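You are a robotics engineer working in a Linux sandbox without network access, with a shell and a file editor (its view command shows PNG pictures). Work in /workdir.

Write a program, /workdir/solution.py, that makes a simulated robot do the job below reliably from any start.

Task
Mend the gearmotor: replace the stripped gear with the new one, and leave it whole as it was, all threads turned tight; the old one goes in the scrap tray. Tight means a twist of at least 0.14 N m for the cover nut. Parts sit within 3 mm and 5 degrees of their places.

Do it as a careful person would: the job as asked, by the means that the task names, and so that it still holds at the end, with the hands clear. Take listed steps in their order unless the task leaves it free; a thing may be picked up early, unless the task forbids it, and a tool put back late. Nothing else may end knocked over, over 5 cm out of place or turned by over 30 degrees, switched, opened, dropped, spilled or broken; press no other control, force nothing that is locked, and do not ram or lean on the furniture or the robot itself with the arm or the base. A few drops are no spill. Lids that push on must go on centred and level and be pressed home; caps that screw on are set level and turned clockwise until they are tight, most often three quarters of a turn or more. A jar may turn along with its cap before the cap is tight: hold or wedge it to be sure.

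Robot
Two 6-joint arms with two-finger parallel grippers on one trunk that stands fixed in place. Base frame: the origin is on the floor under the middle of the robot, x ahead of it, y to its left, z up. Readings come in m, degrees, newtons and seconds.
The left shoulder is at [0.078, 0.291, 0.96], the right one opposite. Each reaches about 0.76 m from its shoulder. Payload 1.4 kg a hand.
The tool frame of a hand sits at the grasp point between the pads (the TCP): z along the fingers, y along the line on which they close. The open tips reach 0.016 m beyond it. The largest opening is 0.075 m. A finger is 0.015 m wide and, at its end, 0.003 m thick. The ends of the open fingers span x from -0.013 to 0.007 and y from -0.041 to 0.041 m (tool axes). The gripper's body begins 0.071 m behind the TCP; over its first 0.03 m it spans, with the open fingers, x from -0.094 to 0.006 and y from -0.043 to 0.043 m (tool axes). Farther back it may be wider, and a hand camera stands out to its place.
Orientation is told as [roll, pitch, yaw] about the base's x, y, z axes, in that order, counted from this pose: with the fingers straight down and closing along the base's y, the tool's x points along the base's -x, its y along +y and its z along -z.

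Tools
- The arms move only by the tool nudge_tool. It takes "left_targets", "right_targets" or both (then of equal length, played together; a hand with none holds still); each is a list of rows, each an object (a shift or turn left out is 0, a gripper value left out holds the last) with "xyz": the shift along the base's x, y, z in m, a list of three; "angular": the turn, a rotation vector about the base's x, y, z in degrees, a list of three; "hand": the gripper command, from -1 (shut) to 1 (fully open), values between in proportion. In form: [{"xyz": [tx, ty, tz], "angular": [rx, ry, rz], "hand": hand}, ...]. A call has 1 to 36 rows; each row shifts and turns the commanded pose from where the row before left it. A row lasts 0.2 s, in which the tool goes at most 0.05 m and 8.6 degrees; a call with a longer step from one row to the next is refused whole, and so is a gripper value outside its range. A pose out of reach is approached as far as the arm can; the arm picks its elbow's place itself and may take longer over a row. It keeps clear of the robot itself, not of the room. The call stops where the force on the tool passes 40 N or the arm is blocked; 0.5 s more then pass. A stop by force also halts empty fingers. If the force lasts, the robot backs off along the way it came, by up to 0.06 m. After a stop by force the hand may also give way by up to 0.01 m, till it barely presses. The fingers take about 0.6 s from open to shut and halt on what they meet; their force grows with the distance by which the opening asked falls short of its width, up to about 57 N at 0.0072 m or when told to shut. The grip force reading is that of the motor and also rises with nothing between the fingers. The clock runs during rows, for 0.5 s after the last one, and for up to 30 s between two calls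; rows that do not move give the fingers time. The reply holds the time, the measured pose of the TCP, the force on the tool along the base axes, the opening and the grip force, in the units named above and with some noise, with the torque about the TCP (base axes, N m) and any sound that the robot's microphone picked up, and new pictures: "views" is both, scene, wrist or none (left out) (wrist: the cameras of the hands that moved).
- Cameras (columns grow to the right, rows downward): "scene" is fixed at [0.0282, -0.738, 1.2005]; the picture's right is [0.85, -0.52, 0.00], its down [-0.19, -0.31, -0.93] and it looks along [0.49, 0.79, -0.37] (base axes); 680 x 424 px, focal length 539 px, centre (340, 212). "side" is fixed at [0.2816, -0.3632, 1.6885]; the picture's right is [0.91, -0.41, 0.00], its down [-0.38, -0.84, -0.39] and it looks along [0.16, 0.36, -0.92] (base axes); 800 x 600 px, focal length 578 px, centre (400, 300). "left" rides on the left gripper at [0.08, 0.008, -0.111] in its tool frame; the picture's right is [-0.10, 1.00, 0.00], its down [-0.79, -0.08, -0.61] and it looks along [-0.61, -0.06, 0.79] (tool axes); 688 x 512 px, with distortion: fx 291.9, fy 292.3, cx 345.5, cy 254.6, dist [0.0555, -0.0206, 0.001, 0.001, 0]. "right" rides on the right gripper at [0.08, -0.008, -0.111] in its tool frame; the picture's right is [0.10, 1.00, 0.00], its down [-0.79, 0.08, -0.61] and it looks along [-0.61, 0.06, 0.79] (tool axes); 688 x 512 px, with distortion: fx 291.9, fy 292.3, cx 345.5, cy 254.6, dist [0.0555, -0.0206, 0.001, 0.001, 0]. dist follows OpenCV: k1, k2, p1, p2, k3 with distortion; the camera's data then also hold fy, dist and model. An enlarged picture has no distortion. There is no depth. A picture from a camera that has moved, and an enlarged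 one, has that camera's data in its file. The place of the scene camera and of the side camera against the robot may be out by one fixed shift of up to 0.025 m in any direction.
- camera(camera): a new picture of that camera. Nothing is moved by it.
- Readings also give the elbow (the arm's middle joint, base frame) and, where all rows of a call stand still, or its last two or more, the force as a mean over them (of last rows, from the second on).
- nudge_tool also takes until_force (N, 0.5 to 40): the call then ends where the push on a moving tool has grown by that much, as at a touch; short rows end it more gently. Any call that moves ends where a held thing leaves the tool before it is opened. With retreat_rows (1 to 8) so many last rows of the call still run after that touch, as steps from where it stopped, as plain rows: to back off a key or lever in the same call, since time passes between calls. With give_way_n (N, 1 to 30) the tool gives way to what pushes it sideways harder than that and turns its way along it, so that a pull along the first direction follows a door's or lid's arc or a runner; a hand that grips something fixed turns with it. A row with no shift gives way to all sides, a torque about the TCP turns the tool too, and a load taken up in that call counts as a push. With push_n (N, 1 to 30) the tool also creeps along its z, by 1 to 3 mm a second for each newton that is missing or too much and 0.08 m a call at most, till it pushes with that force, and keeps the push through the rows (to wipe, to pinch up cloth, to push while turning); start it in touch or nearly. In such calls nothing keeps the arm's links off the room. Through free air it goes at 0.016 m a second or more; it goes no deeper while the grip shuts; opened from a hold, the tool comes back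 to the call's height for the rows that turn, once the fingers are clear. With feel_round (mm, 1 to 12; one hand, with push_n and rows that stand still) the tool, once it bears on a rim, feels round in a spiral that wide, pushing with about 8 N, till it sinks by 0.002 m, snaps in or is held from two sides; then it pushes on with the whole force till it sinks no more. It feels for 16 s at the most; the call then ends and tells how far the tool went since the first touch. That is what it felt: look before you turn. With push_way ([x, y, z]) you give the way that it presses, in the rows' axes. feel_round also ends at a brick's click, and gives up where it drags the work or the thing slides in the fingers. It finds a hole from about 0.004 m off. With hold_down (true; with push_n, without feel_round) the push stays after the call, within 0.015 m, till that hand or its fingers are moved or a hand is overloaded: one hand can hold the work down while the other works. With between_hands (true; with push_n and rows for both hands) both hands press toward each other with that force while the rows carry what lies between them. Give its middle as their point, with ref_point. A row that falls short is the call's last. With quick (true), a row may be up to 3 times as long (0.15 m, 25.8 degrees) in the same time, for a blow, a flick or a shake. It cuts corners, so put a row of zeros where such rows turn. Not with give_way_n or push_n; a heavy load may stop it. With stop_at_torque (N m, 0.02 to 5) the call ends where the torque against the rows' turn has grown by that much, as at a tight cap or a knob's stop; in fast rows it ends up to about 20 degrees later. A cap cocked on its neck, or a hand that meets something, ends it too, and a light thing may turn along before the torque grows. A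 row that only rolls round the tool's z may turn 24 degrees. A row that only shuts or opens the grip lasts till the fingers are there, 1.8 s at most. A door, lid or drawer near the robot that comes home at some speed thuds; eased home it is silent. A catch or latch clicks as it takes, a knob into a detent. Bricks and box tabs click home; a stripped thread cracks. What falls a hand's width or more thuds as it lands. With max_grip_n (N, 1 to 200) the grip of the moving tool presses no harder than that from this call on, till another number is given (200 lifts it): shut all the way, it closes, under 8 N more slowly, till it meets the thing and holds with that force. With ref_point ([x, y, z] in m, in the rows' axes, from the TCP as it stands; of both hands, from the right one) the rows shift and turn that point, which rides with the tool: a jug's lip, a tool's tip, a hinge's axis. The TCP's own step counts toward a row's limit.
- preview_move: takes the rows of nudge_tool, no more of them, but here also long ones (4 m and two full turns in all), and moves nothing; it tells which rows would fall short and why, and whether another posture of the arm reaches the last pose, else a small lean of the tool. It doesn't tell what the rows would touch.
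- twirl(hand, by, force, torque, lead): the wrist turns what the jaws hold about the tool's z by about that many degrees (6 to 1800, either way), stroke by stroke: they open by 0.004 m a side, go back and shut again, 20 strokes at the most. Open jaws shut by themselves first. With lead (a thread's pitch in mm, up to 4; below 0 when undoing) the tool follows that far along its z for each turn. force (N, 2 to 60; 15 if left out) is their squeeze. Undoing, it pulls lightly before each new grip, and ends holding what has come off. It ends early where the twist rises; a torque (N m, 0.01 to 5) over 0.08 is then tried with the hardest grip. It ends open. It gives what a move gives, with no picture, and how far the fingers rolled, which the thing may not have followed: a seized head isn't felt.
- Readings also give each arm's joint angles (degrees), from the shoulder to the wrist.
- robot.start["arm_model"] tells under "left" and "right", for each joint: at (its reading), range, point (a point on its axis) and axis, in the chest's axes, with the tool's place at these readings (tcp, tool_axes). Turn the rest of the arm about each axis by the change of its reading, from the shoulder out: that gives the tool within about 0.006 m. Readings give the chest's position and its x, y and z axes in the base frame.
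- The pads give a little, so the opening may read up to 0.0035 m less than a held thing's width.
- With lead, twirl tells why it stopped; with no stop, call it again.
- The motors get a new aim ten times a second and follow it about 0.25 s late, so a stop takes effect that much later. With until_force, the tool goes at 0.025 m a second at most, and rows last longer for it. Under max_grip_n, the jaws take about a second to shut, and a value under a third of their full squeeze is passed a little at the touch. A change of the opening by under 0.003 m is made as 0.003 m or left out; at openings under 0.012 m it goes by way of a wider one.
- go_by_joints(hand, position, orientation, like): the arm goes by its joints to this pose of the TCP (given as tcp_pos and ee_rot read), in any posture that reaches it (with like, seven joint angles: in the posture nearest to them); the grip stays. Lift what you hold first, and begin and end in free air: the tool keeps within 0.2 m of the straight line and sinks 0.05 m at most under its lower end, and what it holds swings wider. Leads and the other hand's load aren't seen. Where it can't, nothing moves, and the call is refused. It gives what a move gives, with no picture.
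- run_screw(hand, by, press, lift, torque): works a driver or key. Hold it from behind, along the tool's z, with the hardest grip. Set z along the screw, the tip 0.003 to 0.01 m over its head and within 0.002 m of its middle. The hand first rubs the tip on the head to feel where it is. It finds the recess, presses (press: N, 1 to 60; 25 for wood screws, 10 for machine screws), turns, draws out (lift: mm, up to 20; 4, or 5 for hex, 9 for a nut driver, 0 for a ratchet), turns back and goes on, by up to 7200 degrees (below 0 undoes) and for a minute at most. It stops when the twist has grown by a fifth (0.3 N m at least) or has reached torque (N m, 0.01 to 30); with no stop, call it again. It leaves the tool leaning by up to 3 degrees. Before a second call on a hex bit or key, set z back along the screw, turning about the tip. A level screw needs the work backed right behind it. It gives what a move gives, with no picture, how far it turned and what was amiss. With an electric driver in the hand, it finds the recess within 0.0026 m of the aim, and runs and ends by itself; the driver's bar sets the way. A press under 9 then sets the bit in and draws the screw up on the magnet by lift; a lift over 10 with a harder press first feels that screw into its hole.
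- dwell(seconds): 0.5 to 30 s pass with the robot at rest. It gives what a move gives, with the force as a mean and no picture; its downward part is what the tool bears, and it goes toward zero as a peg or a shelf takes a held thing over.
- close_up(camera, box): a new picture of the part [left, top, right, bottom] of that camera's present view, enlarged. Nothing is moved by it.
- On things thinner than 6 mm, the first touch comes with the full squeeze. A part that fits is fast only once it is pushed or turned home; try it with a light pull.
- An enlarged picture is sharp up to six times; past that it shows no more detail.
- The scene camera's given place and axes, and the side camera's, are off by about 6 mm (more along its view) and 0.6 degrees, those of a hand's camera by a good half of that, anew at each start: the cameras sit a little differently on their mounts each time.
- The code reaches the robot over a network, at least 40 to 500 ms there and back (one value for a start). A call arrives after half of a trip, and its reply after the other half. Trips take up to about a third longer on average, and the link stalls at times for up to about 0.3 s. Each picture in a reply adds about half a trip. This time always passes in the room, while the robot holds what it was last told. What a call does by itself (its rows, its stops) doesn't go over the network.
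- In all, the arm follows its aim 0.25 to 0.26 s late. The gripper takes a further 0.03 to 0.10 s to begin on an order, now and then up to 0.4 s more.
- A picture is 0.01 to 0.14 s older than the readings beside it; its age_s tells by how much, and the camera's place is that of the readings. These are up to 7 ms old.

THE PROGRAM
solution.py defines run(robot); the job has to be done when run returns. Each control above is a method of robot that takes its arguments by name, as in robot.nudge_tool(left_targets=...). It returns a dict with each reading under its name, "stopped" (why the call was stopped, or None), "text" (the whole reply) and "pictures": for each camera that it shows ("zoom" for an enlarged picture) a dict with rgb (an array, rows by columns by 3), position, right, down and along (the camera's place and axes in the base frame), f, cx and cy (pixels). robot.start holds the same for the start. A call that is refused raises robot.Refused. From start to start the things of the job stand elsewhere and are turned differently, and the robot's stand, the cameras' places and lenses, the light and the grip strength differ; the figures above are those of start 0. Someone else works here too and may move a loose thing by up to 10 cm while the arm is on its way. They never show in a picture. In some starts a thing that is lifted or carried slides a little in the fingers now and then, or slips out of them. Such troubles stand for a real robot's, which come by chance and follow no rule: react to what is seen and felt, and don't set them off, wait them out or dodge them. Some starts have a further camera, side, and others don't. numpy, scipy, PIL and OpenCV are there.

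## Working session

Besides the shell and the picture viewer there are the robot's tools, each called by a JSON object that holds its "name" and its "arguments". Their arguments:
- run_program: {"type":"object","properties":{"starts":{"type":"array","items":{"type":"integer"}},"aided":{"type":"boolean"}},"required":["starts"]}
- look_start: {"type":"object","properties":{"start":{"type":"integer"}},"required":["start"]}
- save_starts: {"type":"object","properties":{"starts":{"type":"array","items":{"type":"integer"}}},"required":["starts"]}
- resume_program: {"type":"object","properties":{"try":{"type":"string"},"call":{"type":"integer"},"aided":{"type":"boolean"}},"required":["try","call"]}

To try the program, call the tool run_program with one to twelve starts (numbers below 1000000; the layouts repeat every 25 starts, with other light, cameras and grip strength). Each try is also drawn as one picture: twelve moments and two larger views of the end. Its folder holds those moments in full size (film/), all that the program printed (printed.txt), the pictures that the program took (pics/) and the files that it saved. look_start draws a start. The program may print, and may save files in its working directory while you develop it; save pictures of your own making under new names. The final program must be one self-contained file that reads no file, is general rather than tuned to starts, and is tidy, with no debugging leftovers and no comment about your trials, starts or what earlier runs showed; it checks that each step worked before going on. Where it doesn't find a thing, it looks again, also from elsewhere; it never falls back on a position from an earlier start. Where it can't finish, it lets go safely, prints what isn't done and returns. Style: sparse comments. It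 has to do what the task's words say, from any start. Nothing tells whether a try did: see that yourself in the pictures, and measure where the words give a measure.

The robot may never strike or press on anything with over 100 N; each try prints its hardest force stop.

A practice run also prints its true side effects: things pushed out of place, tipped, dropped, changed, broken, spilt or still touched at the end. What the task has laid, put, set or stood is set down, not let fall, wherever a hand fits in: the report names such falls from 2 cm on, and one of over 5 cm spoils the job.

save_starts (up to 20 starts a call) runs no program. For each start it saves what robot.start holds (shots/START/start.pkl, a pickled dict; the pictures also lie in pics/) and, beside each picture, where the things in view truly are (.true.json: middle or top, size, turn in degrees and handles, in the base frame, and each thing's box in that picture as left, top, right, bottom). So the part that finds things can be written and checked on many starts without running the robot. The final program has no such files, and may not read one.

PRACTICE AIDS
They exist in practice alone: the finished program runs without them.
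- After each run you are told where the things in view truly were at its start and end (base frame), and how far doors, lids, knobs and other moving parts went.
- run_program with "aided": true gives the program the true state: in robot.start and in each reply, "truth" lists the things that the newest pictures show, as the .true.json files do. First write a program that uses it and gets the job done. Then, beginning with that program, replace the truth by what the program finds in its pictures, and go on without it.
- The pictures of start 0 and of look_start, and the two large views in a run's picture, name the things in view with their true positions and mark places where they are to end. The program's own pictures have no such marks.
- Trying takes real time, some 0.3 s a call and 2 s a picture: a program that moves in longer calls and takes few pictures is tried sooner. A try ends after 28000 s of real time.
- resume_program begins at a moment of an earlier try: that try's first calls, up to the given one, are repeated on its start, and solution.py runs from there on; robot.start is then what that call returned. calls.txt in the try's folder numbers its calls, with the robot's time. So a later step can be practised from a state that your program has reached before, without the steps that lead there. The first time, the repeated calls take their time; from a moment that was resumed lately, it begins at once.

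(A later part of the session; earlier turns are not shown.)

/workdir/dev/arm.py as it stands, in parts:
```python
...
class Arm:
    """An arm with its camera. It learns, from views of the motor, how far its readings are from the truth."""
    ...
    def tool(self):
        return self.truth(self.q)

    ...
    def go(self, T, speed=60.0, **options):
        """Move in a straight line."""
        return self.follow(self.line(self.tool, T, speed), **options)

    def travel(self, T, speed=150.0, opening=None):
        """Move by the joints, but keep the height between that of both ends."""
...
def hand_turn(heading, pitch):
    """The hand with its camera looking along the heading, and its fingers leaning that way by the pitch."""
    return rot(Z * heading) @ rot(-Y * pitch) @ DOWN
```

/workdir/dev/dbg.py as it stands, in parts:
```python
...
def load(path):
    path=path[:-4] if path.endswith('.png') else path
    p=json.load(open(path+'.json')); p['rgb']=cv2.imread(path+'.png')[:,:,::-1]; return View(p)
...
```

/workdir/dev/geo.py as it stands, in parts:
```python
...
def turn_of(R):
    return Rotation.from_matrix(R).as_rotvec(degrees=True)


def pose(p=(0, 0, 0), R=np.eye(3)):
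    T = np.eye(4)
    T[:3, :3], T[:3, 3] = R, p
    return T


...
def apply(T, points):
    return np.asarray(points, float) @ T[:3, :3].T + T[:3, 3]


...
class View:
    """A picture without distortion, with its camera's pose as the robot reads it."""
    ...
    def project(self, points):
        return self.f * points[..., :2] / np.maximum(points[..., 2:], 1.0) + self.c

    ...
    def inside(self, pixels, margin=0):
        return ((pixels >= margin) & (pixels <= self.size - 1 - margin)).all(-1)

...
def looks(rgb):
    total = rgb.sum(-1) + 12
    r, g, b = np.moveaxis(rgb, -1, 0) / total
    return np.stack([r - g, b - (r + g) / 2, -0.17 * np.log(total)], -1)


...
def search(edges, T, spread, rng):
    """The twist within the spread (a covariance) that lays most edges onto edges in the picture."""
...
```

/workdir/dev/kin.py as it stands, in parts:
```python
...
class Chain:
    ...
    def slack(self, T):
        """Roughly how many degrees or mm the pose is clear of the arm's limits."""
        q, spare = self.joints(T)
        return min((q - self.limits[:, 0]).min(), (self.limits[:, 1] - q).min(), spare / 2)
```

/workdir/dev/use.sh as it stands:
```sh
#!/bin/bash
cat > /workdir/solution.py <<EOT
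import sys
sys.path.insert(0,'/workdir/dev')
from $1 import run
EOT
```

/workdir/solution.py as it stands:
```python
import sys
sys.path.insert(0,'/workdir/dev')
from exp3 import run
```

View /tmp/m.png

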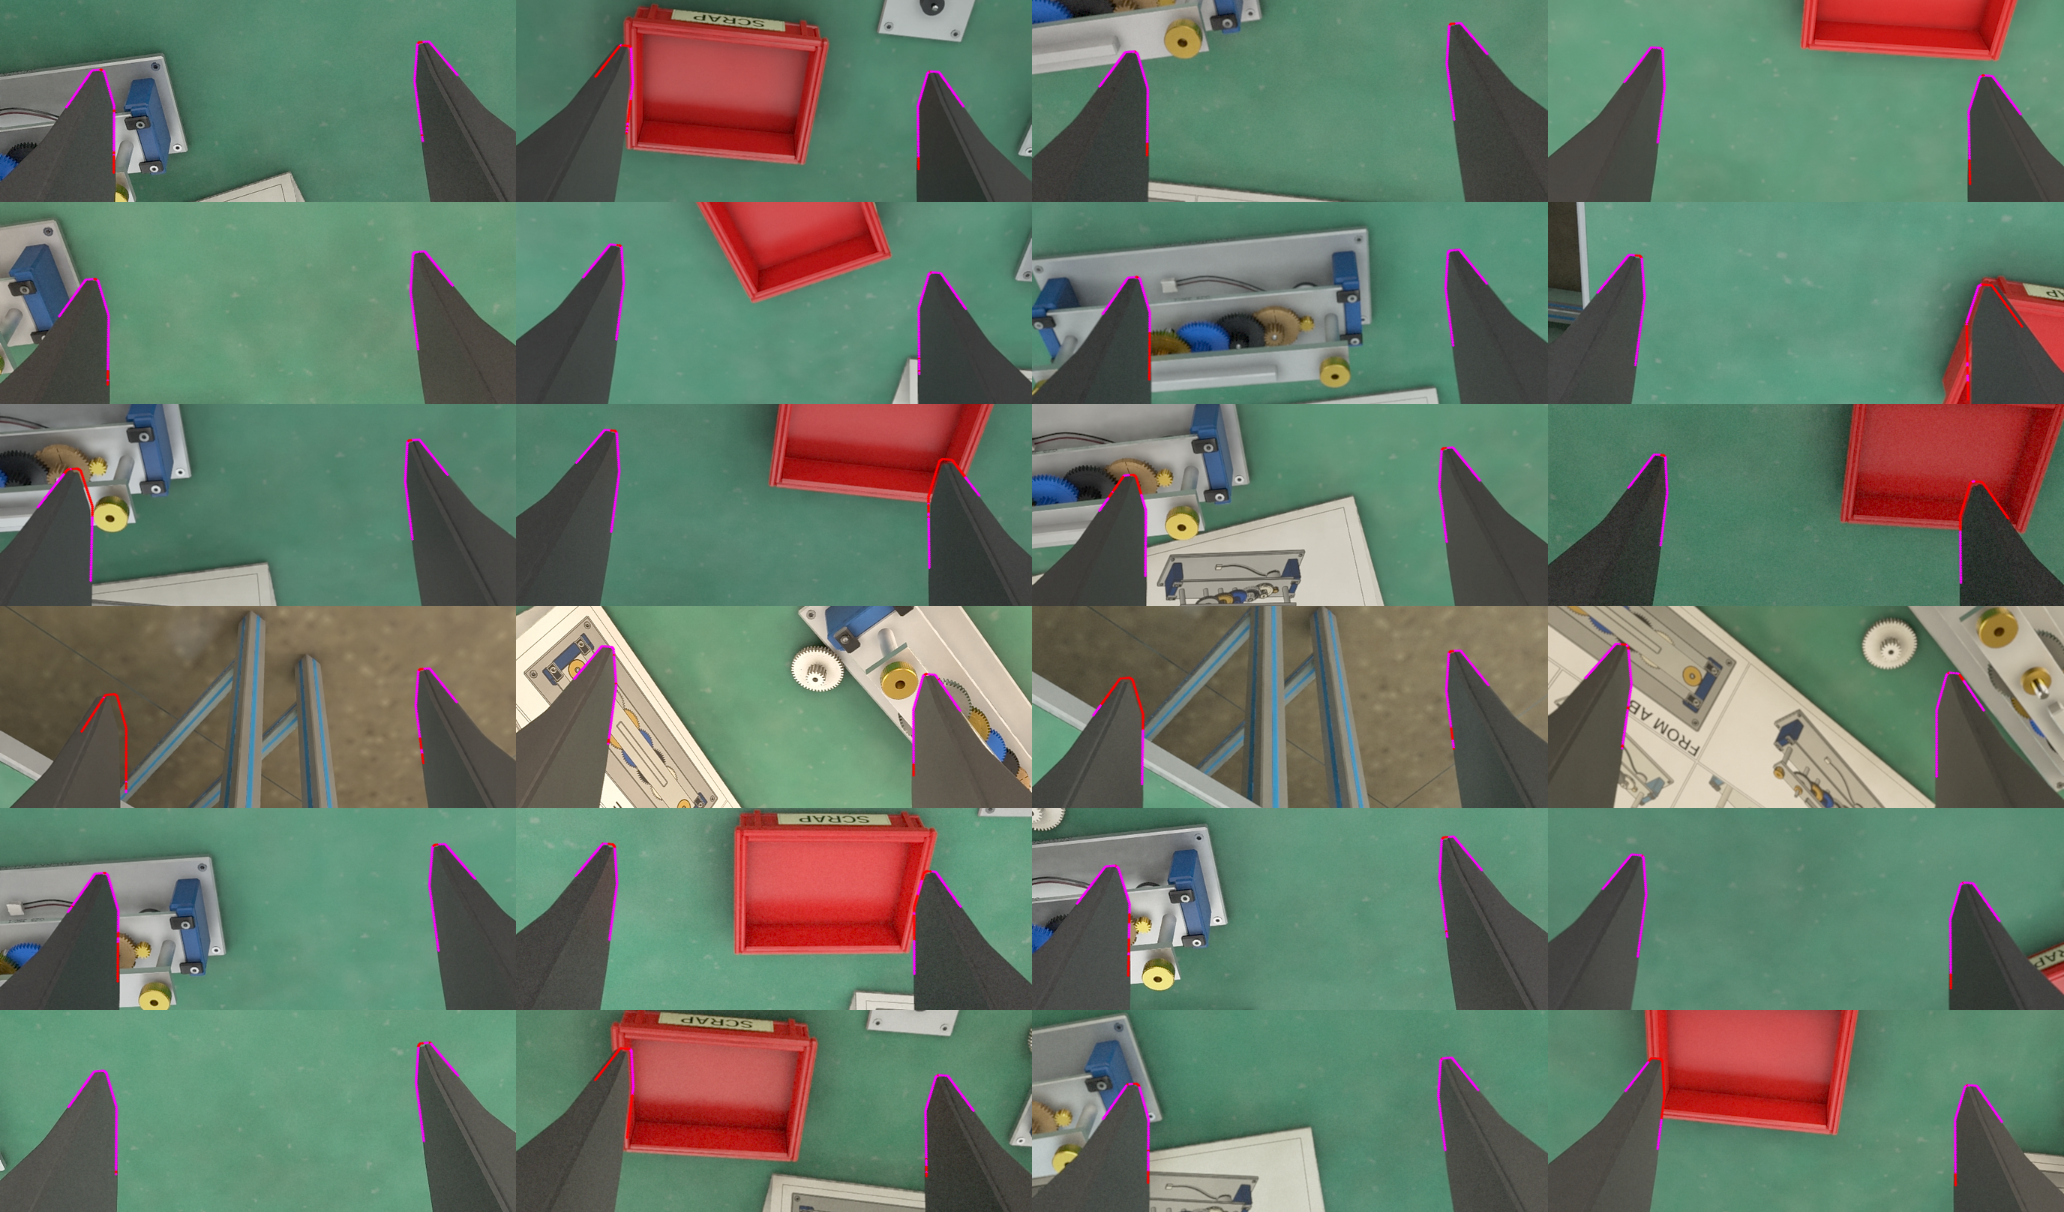

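```bash
cd /workdir; cat > dev/t_s2.py <<'EOF'
from arm import *
import pickle,json
rows=[]
for s in [2,5,6,9,13,16,18,19,23]:
    d=pickle.load(open(f'/workdir/runs/008_start{s}/survey.pkl','rb'))
    import glob
    g=None
    for f in glob.glob(f'/workdir/shots/{s}/pics/*.true.json'):
        for t in json.load(open(f))['things']:
            if t['name']=='new gear': g=np.array(t['centre'])*1000
    if g is None: g={5:[554,-43,747],6:[582,218,747],9:[540,40,747],18:[563,166,753]}[s]
    c=[]
    for sh in d['shots']:
        v=View(sh['pic']); p=v.project(apply(inv(v.T),g))
        if v.inside(p,40) and p[1]<270: c.append((norm(v.T[:3,3]-g),v,p))
    c.sort(key=lambda x:x[0])
    ims=[cv2.resize(cv2.getRectSubPix(v.rgb[:,:,::-1].copy(),(170,130),tuple(p)),None,fx=2,fy=2,interpolation=cv2.INTER_CUBIC) for _,v,p in c[:2]]
    while len(ims)<2: ims.append(np.zeros((260,340,3),np.uint8))
    im=np.hstack(ims); cv2.putText(im,str(s),(5,20),0,0.7,(0,255,255),2); rows.append(im)
cv2.imwrite('/tmp/m.png',np.vstack([np.hstack(rows[i:i+3]) for i in range(0,9,3)]))
EOF
cd dev; python3 t_s2.py
```

```text
(no output)
```

View /tmp/m.png

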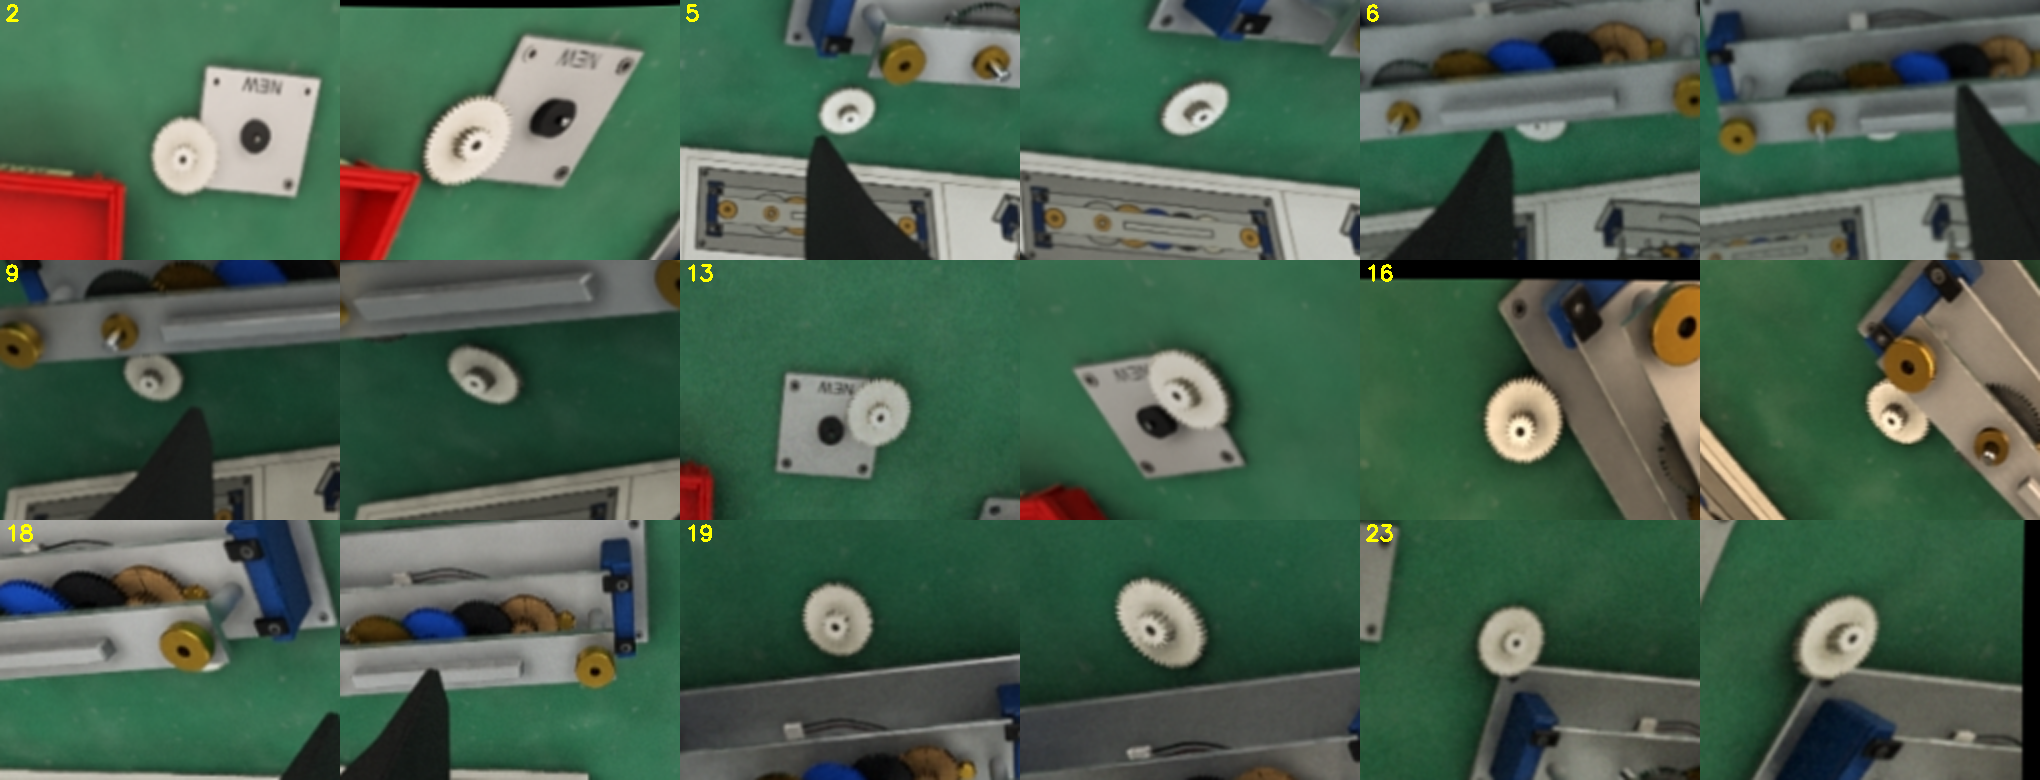

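```bash
cd /workdir; cat > dev/t_s3.py <<'EOF'
from arm import *
import pickle,json
np.set_printoptions(suppress=True,linewidth=200,precision=2)
for s in [0,2,5,6,9,13,16,17,18,19,23,24]:
    d=pickle.load(open(f'/workdir/runs/008_start{s}/survey.pkl','rb'))
    for k in (0,4):
        out=[];P=[];Fg=[];Wh=[]
        for sh in d['shots'][k:k+4]:
            v=View(sh['pic']); im=cv2.blur(v.image,(3,3)); L=looks(im[:330]); m=(L[...,0]<-0.1)&(L[...,1]<0.12)
            P.append(im[:330][m]); out.append(np.median(im[:330][m],0)[1] if m.any() else 0); Fg.append(np.median(im[440:460,300:400].reshape(-1,3),0))
            w=im[np.abs(looks(im)[...,:2]).max(-1)<0.1]; Wh.append(w[w.sum(1)>np.percentile(w.sum(1),93)])
        mat=np.median(np.vstack(P),0); wh=np.median(np.vstack(Wh),0); L=looks(np.vstack(P))
        print(s,k,'mat',mat,looks(mat)[:2],'5-95%',np.percentile(L[:,0],[5,95]),np.percentile(L[:,1],[5,95]),'G',np.array(out),'white',wh,looks(wh)[:2],'mat/white',mat/wh*wh[1]/mat[1])
EOF
cd dev; python3 t_s3.py
```

```text
0 0 mat [41.44 89.22 62.78] [-0.23 -0.01] 5-95% [-0.26 -0.19] [-0.02 -0.01] G [85.33 93.67 85.67 94.44] white [169.33 167.22 151.56] [ 0.   -0.03] mat/white [0.46 1.   0.78]
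0 4 mat [39.78 89.22 63.56] [-0.24 -0.  ] 5-95% [-0.27 -0.19] [-0.01  0.  ] G [90.89 93.56 81.67 90.67] white [179.33 181.89 169.33] [-0.   -0.02] mat/white [0.45 1.   0.77]
2 0 mat [ 54.   106.78  76.22] [-0.21 -0.02] 5-95% [-0.24 -0.17] [-0.02 -0.01] G [110.67 101.67 106.56 108.22] white [202.33 194.56 182.22] [ 0.01 -0.03] mat/white [0.49 1.   0.76]
2 4 mat [ 59.56 114.89  81.  ] [-0.21 -0.02] 5-95% [-0.24 -0.17] [-0.03 -0.02] G [116.33 103.67 122.   119.  ] white [214.78 204.56 189.67] [ 0.02 -0.03] mat/white [0.49 1.   0.76]
5 0 mat [ 63.22 116.22  79.56] [-0.2  -0.04] 5-95% [-0.23 -0.16] [-0.05 -0.03] G [120.56 122.78 107.   113.67] white [215.22 198.33 177.22] [ 0.03 -0.05] mat/white [0.5  1.   0.77]
5 4 mat [ 54.78 113.11  84.89] [-0.22  0.  ] 5-95% [-0.25 -0.18] [-0.    0.01] G [116.11 116.   114.   107.89] white [199.44 201.11 196.11] [-0.   -0.01] mat/white [0.49 1.   0.77]
6 0 mat [ 49.44 112.11  83.22] [-0.24  0.01] 5-95% [-0.28 -0.2 ] [0.   0.01] G [117.89 110.89 107.22 112.78] white [159.67 167.33 162.67] [-0.02 -0.  ] mat/white [0.46 1.   0.76]
6 4 mat [ 59.33 124.78  94.33] [-0.23  0.01] 5-95% [-0.26 -0.18] [-0.    0.01] G [118.22 128.44 122.56 131.89] white [196.67 199.78 196.67] [-0.01 -0.  ] mat/white [0.48 1.   0.77]
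9 0 mat [34.   76.56 55.11] [-0.24 -0.  ] 5-95% [-0.27 -0.2 ] [-0.01  0.  ] G [69.44 76.67 87.33 77.56] white [145.89 145.11 135.22] [ 0.   -0.02] mat/white [0.44 1.   0.77]
9 4 mat [35.22 77.   55.78] [-0.23 -0.  ] 5-95% [-0.26 -0.18] [-0.01  0.01] G [73.44 84.   88.   75.33] white [166.78 166.   151.22] [ 0.   -0.03] mat/white [0.46 1.   0.8 ]
13 0 mat [ 54.89 109.11  77.33] [-0.21 -0.02] 5-95% [-0.24 -0.18] [-0.03 -0.01] G [116.11  99.89 107.89 111.89] white [192.78 186.56 172.33] [ 0.01 -0.03] mat/white [0.49 1.   0.77]
13 4 mat [44.56 94.22 66.78] [-0.23 -0.01] 5-95% [-0.26 -0.18] [-0.02 -0.  ] G [97.67 86.   92.33 99.67] white [165.22 166.   155.  ] [-0.   -0.02] mat/white [0.48 1.   0.76]
16 0 mat [38.33 87.44 58.11] [-0.25 -0.02] 5-95% [-0.28 -0.18] [-0.05 -0.02] G [85.   86.67 90.78 82.44] white [165.89 159.78 143.67] [ 0.01 -0.04] mat/white [0.42 1.   0.74]
16 4 mat [ 61.11 110.56  70.56] [-0.19 -0.06] 5-95% [-0.23 -0.14] [-0.07 -0.05] G [111.78 106.11 110.67 111.56] white [253.56 221.67 182.22] [ 0.05 -0.08] mat/white [0.48 1.   0.78]
17 0 mat [ 43.67 104.89  70.89] [-0.26 -0.01] 5-95% [-0.3 -0.2] [-0.03 -0.01] G [104.   100.   105.33 123.11] white [167.   171.44 155.44] [-0.01 -0.03] mat/white [0.43 1.   0.75]
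17 4 mat [43.78 81.   50.  ] [-0.2  -0.07] 5-95% [-0.24 -0.15] [-0.07 -0.06] G [79.67 89.78 88.22 78.33] white [187.22 170.5  137.78] [ 0.03 -0.08] mat/white [0.49 1.   0.76]
18 0 mat [ 58.44 117.89  86.56] [-0.22 -0.01] 5-95% [-0.25 -0.18] [-0.01 -0.  ] G [120.56 119.44 119.78 113.56] white [195.67 193.22 184.56] [ 0.   -0.02] mat/white [0.49 1.   0.77]
18 4 mat [ 68.   133.11  96.67] [-0.21 -0.01] 5-95% [-0.24 -0.17] [-0.02 -0.01] G [127.22 136.78 135.89 134.22] white [230.67 226.11 212.56] [ 0.01 -0.02] mat/white [0.5  1.   0.77]
19 0 mat [41.11 90.11 63.78] [-0.24 -0.01] 5-95% [-0.26 -0.19] [-0.02 -0.  ] G [83.78 86.11 95.44 98.  ] white [167.22 166.33 155.33] [ 0.   -0.02] mat/white [0.45 1.   0.76]
19 4 mat [40.33 86.44 61.78] [-0.23 -0.01] 5-95% [-0.26 -0.19] [-0.01 -0.  ] G [82.33 91.33 87.89 83.67] white [169.78 166.   155.33] [ 0.01 -0.02] mat/white [0.46 1.   0.76]
23 0 mat [ 49.11 105.22  71.56] [-0.24 -0.02] 5-95% [-0.27 -0.19] [-0.03 -0.02] G [101.11 108.   104.56 107.89] white [198.   196.   176.67] [ 0.   -0.03] mat/white [0.46 1.   0.75]
23 4 mat [43.78 91.11 60.33] [-0.23 -0.03] 5-95% [-0.26 -0.18] [-0.04 -0.03] G [99.22 86.33 88.22 93.11] white [181.22 175.56 155.22] [ 0.01 -0.04] mat/white [0.47 1.   0.75]
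24 0 mat [36.44 83.89 57.56] [-0.25 -0.01] 5-95% [-0.28 -0.2 ] [-0.03 -0.  ] G [79.67 81.89 87.44 85.56] white [172.56 175.22 158.22] [-0.01 -0.03] mat/white [0.44 1.   0.76]
24 4 mat [42.33 89.   60.44] [-0.23 -0.03] 5-95% [-0.26 -0.18] [-0.04 -0.02] G [85.22 89.22 91.89 90.33] white [199.44 189.56 164.56] [ 0.02 -0.05] mat/white [0.45 1.   0.78]
```

```bash
cd /workdir; cat > dev/exp4.py <<'EOF'
from arm import *
import time,pickle
np.set_printoptions(suppress=True,linewidth=200,precision=1)
def run(robot):
    arms=[Arm(robot,s) for s in('left','right')]
    for a,s in zip(arms,(1,-1)):
        a.go(pose([*a.tool[:2,3],990],a.tool[:3,:3]),150)
        a.travel(pose([300,400*s,990],hand_turn(10*s,10)),speed=200,opening=75); print(a.tool[:3,3])
    a=arms[0]
    def prev(poses):
        rows=[];c=a.command
        for T in poses:
            rows.append({'xyz':((T[:3,3]-c[:3,3])/1000).tolist(),'angular':turn_of(T[:3,:3]@c[:3,:3].T).tolist()}); c=T
        return robot.preview_move(left_targets=rows)
    k=0
    for y in(-100,0,80,160,240,320,420):
      for h,p in((0,0),(0,20),(-50,0),(-50,20),(50,0)):
        for z in(765,880):
            R=hand_turn(h,p); xs=list(range(400,140,-10)); P=[pose([x,y,z],R) for x in xs]
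            r=prev([pose([400,y,900],R)]+P)
            if k<2: print({q:v for q,v in r.items() if q!='pictures'})
            k+=1
            print(y,h,p,z,'slack',[int(a.chain.slack(T)) for T in P[::5]],r['text'][:420].replace('\n',' | '))
EOF
bash dev/use.sh exp4
```

```text
(no output)
```

{"name": "run_program", "arguments": {"starts": [20]}}

```text
start 20: the program ran to its end; ended at 12 s after 74 calls; force stops 0; side effects: none; picture: runs/009_start20/film.png
truly, at the start (base frame, m): new gear middle [0.387, -0.011, 0.747], turned -34.0 degrees; black gear middle [0.41, 0.211, 0.807], turned -90.0 degrees; blue gear middle [0.41, 0.185, 0.814], turned -90.0 degrees; gold gear middle [0.41, 0.158, 0.821], turned -90.0 degrees; output gear middle [0.41, 0.129, 0.839], turned -90.0 degrees; gear cover plate middle [0.41, 0.18, 0.841], turned -90.0 degrees; cover nut middle [0.41, 0.278, 0.845], turned -90.0 degrees; cover nut middle [0.41, 0.082, 0.845], turned -90.0 degrees; stripped gear middle [0.41, 0.237, 0.8], turned -90.0 degrees; scrap tray top [0.41, -0.2, 0.744], turned -90.0 degrees; scrap tray middle [0.41, -0.2, 0.757], turned -90.0 degrees; leaflet middle [0.66, 0.161, 0.873], turned -99.0 degrees
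truly, at the end (base frame, m): new gear middle [0.387, -0.011, 0.747], turned -34.0 degrees; black gear middle [0.41, 0.211, 0.807], turned -90.0 degrees; blue gear middle [0.41, 0.185, 0.814], turned -90.0 degrees; gold gear middle [0.41, 0.158, 0.821], turned -90.0 degrees; output gear middle [0.41, 0.129, 0.839], turned -90.0 degrees; gear cover plate middle [0.41, 0.18, 0.841], turned -90.0 degrees; cover nut middle [0.41, 0.278, 0.845], turned -90.0 degrees; cover nut middle [0.41, 0.082, 0.845], turned -90.0 degrees; stripped gear middle [0.41, 0.237, 0.8], turned -90.0 degrees; scrap tray top [0.41, -0.2, 0.744], turned -90.0 degrees; scrap tray middle [0.41, -0.2, 0.757], turned -90.0 degrees
d would fall short: row 24, 25, 26, 27 (row 24: the arm would meet the robot's body; short by 0.012 m and 0.0 degrees; no clear posture reaches the last pose from here)
320 50 0 765 slack [52, 53, 41, 29, 17, 7] left hand would fall short: row 21, 22, 23, 24, 25, 26, 27 (row 21: the arm would meet the robot's body; short by 0.006 m and 0.0 degrees; no clear posture reaches the last pose from here)
320 50 0 880 slack [29, 33, 35, 35, 32, 25] left hand would fall short: row 26, 27 (row 26: the arm would meet the robot's body; short by 0.005 m and 0.0 degrees; no clear posture reaches the last pose from here; it does with the tool turned by [-1.0, 15.0, 0.0] degrees about the base axes)
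420 0 0 765 slack [47, 54, 50, 38, 27, 18] left hand would fall short: row 26, 27 (row 26: the arm would meet the robot's body; short by 0.011 m and 0.0 degrees; no clear posture reaches the last pose from here)
420 0 0 880 slack [26, 31, 34, 35, 35, 33] every row is in reach
420 0 20 765 slack [53, 41, 30, 21, 13, 7] left hand would fall short: row 13, 14, 15, 16, 17, 18, 19, 20, 21, 22, 23, 24, 25, 26, 27 (row 13: the arm would meet the robot's body; short by 0.012 m and 0.0 degrees; no clear posture reaches the last pose from here)
420 0 20 880 slack [52, 53, 43, 35, 29, 25] every row is in reach
420 -50 0 765 slack [51, 52, 43, 31, 20, 11] left hand would fall short: row 21, 22, 23, 24, 25, 26, 27 (row 21: the arm would meet the robot's body; short by 0.007 m and 0.0 degrees; no clear posture reaches the last pose from here)
420 -50 0 880 slack [29, 33, 35, 35, 34, 27] every row is in reach
420 -50 20 765 slack [47, 43, 37, 28, 20, 8] left hand would fall short: row 20, 21, 22, 23, 24, 25, 26, 27 (row 20: the arm would meet the robot's body; short by 0.01 m and 0.0 degrees; no clear posture reaches the last pose from here)
420 -50 20 880 slack [37, 39, 38, 31, 22, 8] every row is in reach
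420 50 0 765 slack [48, 54, 50, 39, 29, 21] left hand would fall short: row 24, 25, 26, 27 (row 24: the arm would meet the robot's body; short by 0.009 m and 0.0 degrees; no clear posture reaches the last pose from here; it does with the tool turned by [-30.0, -3.0, 0.0] degrees about the base axes)
420 50 0 880 slack [26, 31, 34, 35, 35, 34] left hand would fall short: row 26, 27 (row 26: the arm would meet the robot's body; short by 0.008 m and 0.0 degrees; no clear posture reaches the last pose from here; it does with the tool turned by [-10.0, -11.0, 0.0] degrees about the base axes)
```

```bash
cd /workdir; head -6 runs/009_start20/printed.txt | cut -c1-600; python3 - <<'EOF'
import re
for l in open('/workdir/runs/009_start20/printed.txt'):
    m=re.match(r'(-?\d+) (-?\d+) (\d+) (\d+) slack (\[.*?\]) (.*)',l)
    if m:
        k=re.search(r'\(row (\d+): ([^;]*); short by ([\d.]+)',m[6])
        print(m[1],m[2],m[3],m[4],m[5], (400-10*(int(k[1])-2)+round(1000*float(k[3])),k[2]) if k else 'ok')
EOF
```

```text
[299.2 398.  992.6]
[ 300.1 -400.4  991.1]
{'stopped': None, 'text': 'left hand would fall short: row 1, 2, 3, 4, 26, 27 (row 1: joint 4 at its end (1 is at the shoulder); short by 0.071 m and 2.0 degrees; no clear posture reaches the last pose from here)', 'left hand would fall short': 'row 1, 2, 3, 4, 26, 27 (row 1: joint 4 at its end (1 is at the shoulder); short by 0.071 m and 2.0 degrees; no clear posture reaches the last pose from here)'}
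-100 0 0 765 slack [-10, 6, 21, 35, 41, 44] left hand would fall short: row 1, 2, 3, 4, 26, 27 (row 1: joint 4 at its end (1 is at the shoulder); short by 0.071 m and 2.0 degrees; no clear posture reaches the last pose from here)
{'stopped': None, 'text': 'left hand would fall short: row 1, 2, 3, 4, 5, 6, 7, 8 (row 1: joint 4 at its end (1 is at the shoulder); short by 0.071 m and 2.0 degrees; another posture of the arm reaches the last pose)', 'left hand would fall short': 'row 1, 2, 3, 4, 5, 6, 7, 8 (row 1: joint 4 at its end (1 is at the shoulder); short by 0.071 m and 2.0 degrees; another posture of the arm reaches the last pose)'}
-100 0 0 880 slack [-20, -5, 8, 16, 21, 23] left hand would fall short: row 1, 2, 3, 4, 5, 6, 7, 8 (row 1: joint 4 at its end (1 is at the shoulder); short by 0.071 m and 2.0 degrees; another posture of the arm reaches the last pose)
-100 0 0 765 [-10, 6, 21, 35, 41, 44] (481, 'joint 4 at its end (1 is at the shoulder)')
-100 0 0 880 [-20, -5, 8, 16, 21, 23] (481, 'joint 4 at its end (1 is at the shoulder)')
-100 0 20 765 [17, 31, 43, 51, 46, 39] (304, "the arm would meet the robot's body")
-100 0 20 880 [5, 18, 29, 30, 30, 29] ok
-100 -50 0 765 [-17, -1, 12, 24, 34, 39] (493, 'joint 4 at its end (1 is at the shoulder)')
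-100 -50 0 880 [-27, -12, -2, 10, 16, 19] (493, 'joint 4 at its end (1 is at the shoulder)')
-100 -50 20 765 [25, 40, 53, 65, 69, 68] (254, "the arm would meet the robot's body")
-100 -50 20 880 [12, 27, 39, 45, 47, 47] ok
-100 50 0 765 [7, 18, 14, 8, 2, -4] (440, 'joint 4 at its end (1 is at the shoulder)')
-100 50 0 880 [-6, 10, 14, 8, 2, -4] (440, 'joint 4 at its end (1 is at the shoulder)')
0 0 0 765 [23, 39, 46, 51, 55, 52] (173, "the arm would meet the robot's body")
0 0 0 880 [10, 19, 25, 29, 31, 33] ok
0 0 20 765 [55, 63, 64, 57, 51, 42] (304, "the arm would meet the robot's body")
0 0 20 880 [38, 41, 42, 42, 41, 38] ok
0 -50 0 765 [18, 36, 43, 48, 52, 54] (218, "the arm would meet the robot's body")
0 -50 0 880 [6, 17, 23, 27, 29, 31] ok
0 -50 20 765 [60, 69, 59, 51, 45, 41] (254, "the arm would meet the robot's body")
0 -50 20 880 [44, 49, 52, 53, 54, 52] ok
0 50 0 765 [32, 28, 23, 17, 10, 1] (215, "the arm would meet the robot's body")
0 50 0 880 [18, 24, 23, 17, 10, 1] ok
80 0 0 765 [41, 48, 54, 53, 44, 37] (172, "the arm would meet the robot's body")
80 0 0 880 [20, 26, 31, 33, 35, 36] ok
80 0 20 765 [67, 56, 46, 38, 32, 29] (303, "the arm would meet the robot's body")
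80 0 20 880 [46, 48, 49, 47, 45, 41] ok
80 -50 0 765 [40, 47, 52, 57, 48, 42] (217, "the arm would meet the robot's body")
80 -50 0 880 [19, 25, 30, 33, 34, 35] ok
80 -50 20 765 [66, 54, 43, 35, 28, 23] (254, "the arm would meet the robot's body")
80 -50 20 880 [49, 53, 55, 47, 40, 36] ok
80 50 0 765 [41, 37, 33, 27, 20, 10] (216, "the arm would meet the robot's body")
80 50 0 880 [25, 30, 33, 27, 20, 10] ok
160 0 0 765 [46, 53, 52, 40, 30, 21] (172, "the arm would meet the robot's body")
160 0 0 880 [25, 30, 34, 35, 35, 34] ok
160 0 20 765 [55, 44, 33, 24, 16, 11] (302, "the arm would meet the robot's body")
160 0 20 880 [51, 53, 45, 37, 32, 28] ok
160 -50 0 765 [47, 53, 53, 42, 33, 25] (217, "the arm would meet the robot's body")
160 -50 0 880 [25, 30, 33, 35, 36, 35] ok
160 -50 20 765 [56, 43, 32, 22, 13, 6] (254, "the arm would meet the robot's body")
160 -50 20 880 [50, 53, 44, 36, 29, 24] (208, "the arm would meet the robot's body")
160 50 0 765 [50, 49, 44, 33, 23, 14] (216, "the arm would meet the robot's body")
160 50 0 880 [28, 32, 35, 36, 34, 26] ok
240 0 0 765 [50, 56, 45, 33, 21, 11] (200, "the arm would meet the robot's body")
240 0 0 880 [28, 32, 35, 35, 34, 27] (195, "the arm would meet the robot's body")
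240 0 20 765 [49, 36, 25, 14, 4, -2] (303, "the arm would meet the robot's body")
240 0 20 880 [54, 48, 38, 30, 23, 20] (251, "the arm would meet the robot's body")
240 -50 0 765 [51, 56, 43, 32, 21, 12] (217, "the arm would meet the robot's body")
240 -50 0 880 [29, 33, 35, 35, 34, 28] (176, "the arm would meet the robot's body")
240 -50 20 765 [51, 38, 26, 15, 5, -3] (254, "the arm would meet the robot's body")
240 -50 20 880 [48, 50, 39, 31, 23, 19] (195, "the arm would meet the robot's body")
240 50 0 765 [52, 53, 40, 27, 16, 5] (216, "the arm would meet the robot's body")
240 50 0 880 [30, 33, 35, 35, 31, 24] (178, "the arm would meet the robot's body")
320 0 0 765 [50, 57, 43, 31, 19, 8] (206, "the arm would meet the robot's body")
320 0 0 880 [28, 33, 35, 35, 33, 26] (220, "the arm would meet the robot's body")
320 0 20 765 [47, 35, 23, 12, 1, -6] (303, "the arm would meet the robot's body")
320 0 20 880 [54, 47, 36, 28, 22, 18] (262, "the arm would meet the robot's body")
320 -50 0 765 [52, 52, 39, 27, 16, 5] (217, "the arm would meet the robot's body")
320 -50 0 880 [30, 34, 35, 35, 31, 23] (179, "the arm would meet the robot's body")
320 -50 20 765 [52, 39, 27, 16, 6, -1] (254, "the arm would meet the robot's body")
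320 -50 20 880 [44, 46, 40, 32, 25, 20] (192, "the arm would meet the robot's body")
320 50 0 765 [52, 53, 41, 29, 17, 7] (216, "the arm would meet the robot's body")
320 50 0 880 [29, 33, 35, 35, 32, 25] (165, "the arm would meet the robot's body")
420 0 0 765 [47, 54, 50, 38, 27, 18] (171, "the arm would meet the robot's body")
420 0 0 880 [26, 31, 34, 35, 35, 33] ok
420 0 20 765 [53, 41, 30, 21, 13, 7] (302, "the arm would meet the robot's body")
420 0 20 880 [52, 53, 43, 35, 29, 25] ok
420 -50 0 765 [51, 52, 43, 31, 20, 11] (217, "the arm would meet the robot's body")
420 -50 0 880 [29, 33, 35, 35, 34, 27] ok
420 -50 20 765 [47, 43, 37, 28, 20, 8] (230, "the arm would meet the robot's body")
420 -50 20 880 [37, 39, 38, 31, 22, 8] ok
420 50 0 765 [48, 54, 50, 39, 29, 21] (189, "the arm would meet the robot's body")
420 50 0 880 [26, 31, 34, 35, 35, 34] (168, "the arm would meet the robot's body")
```

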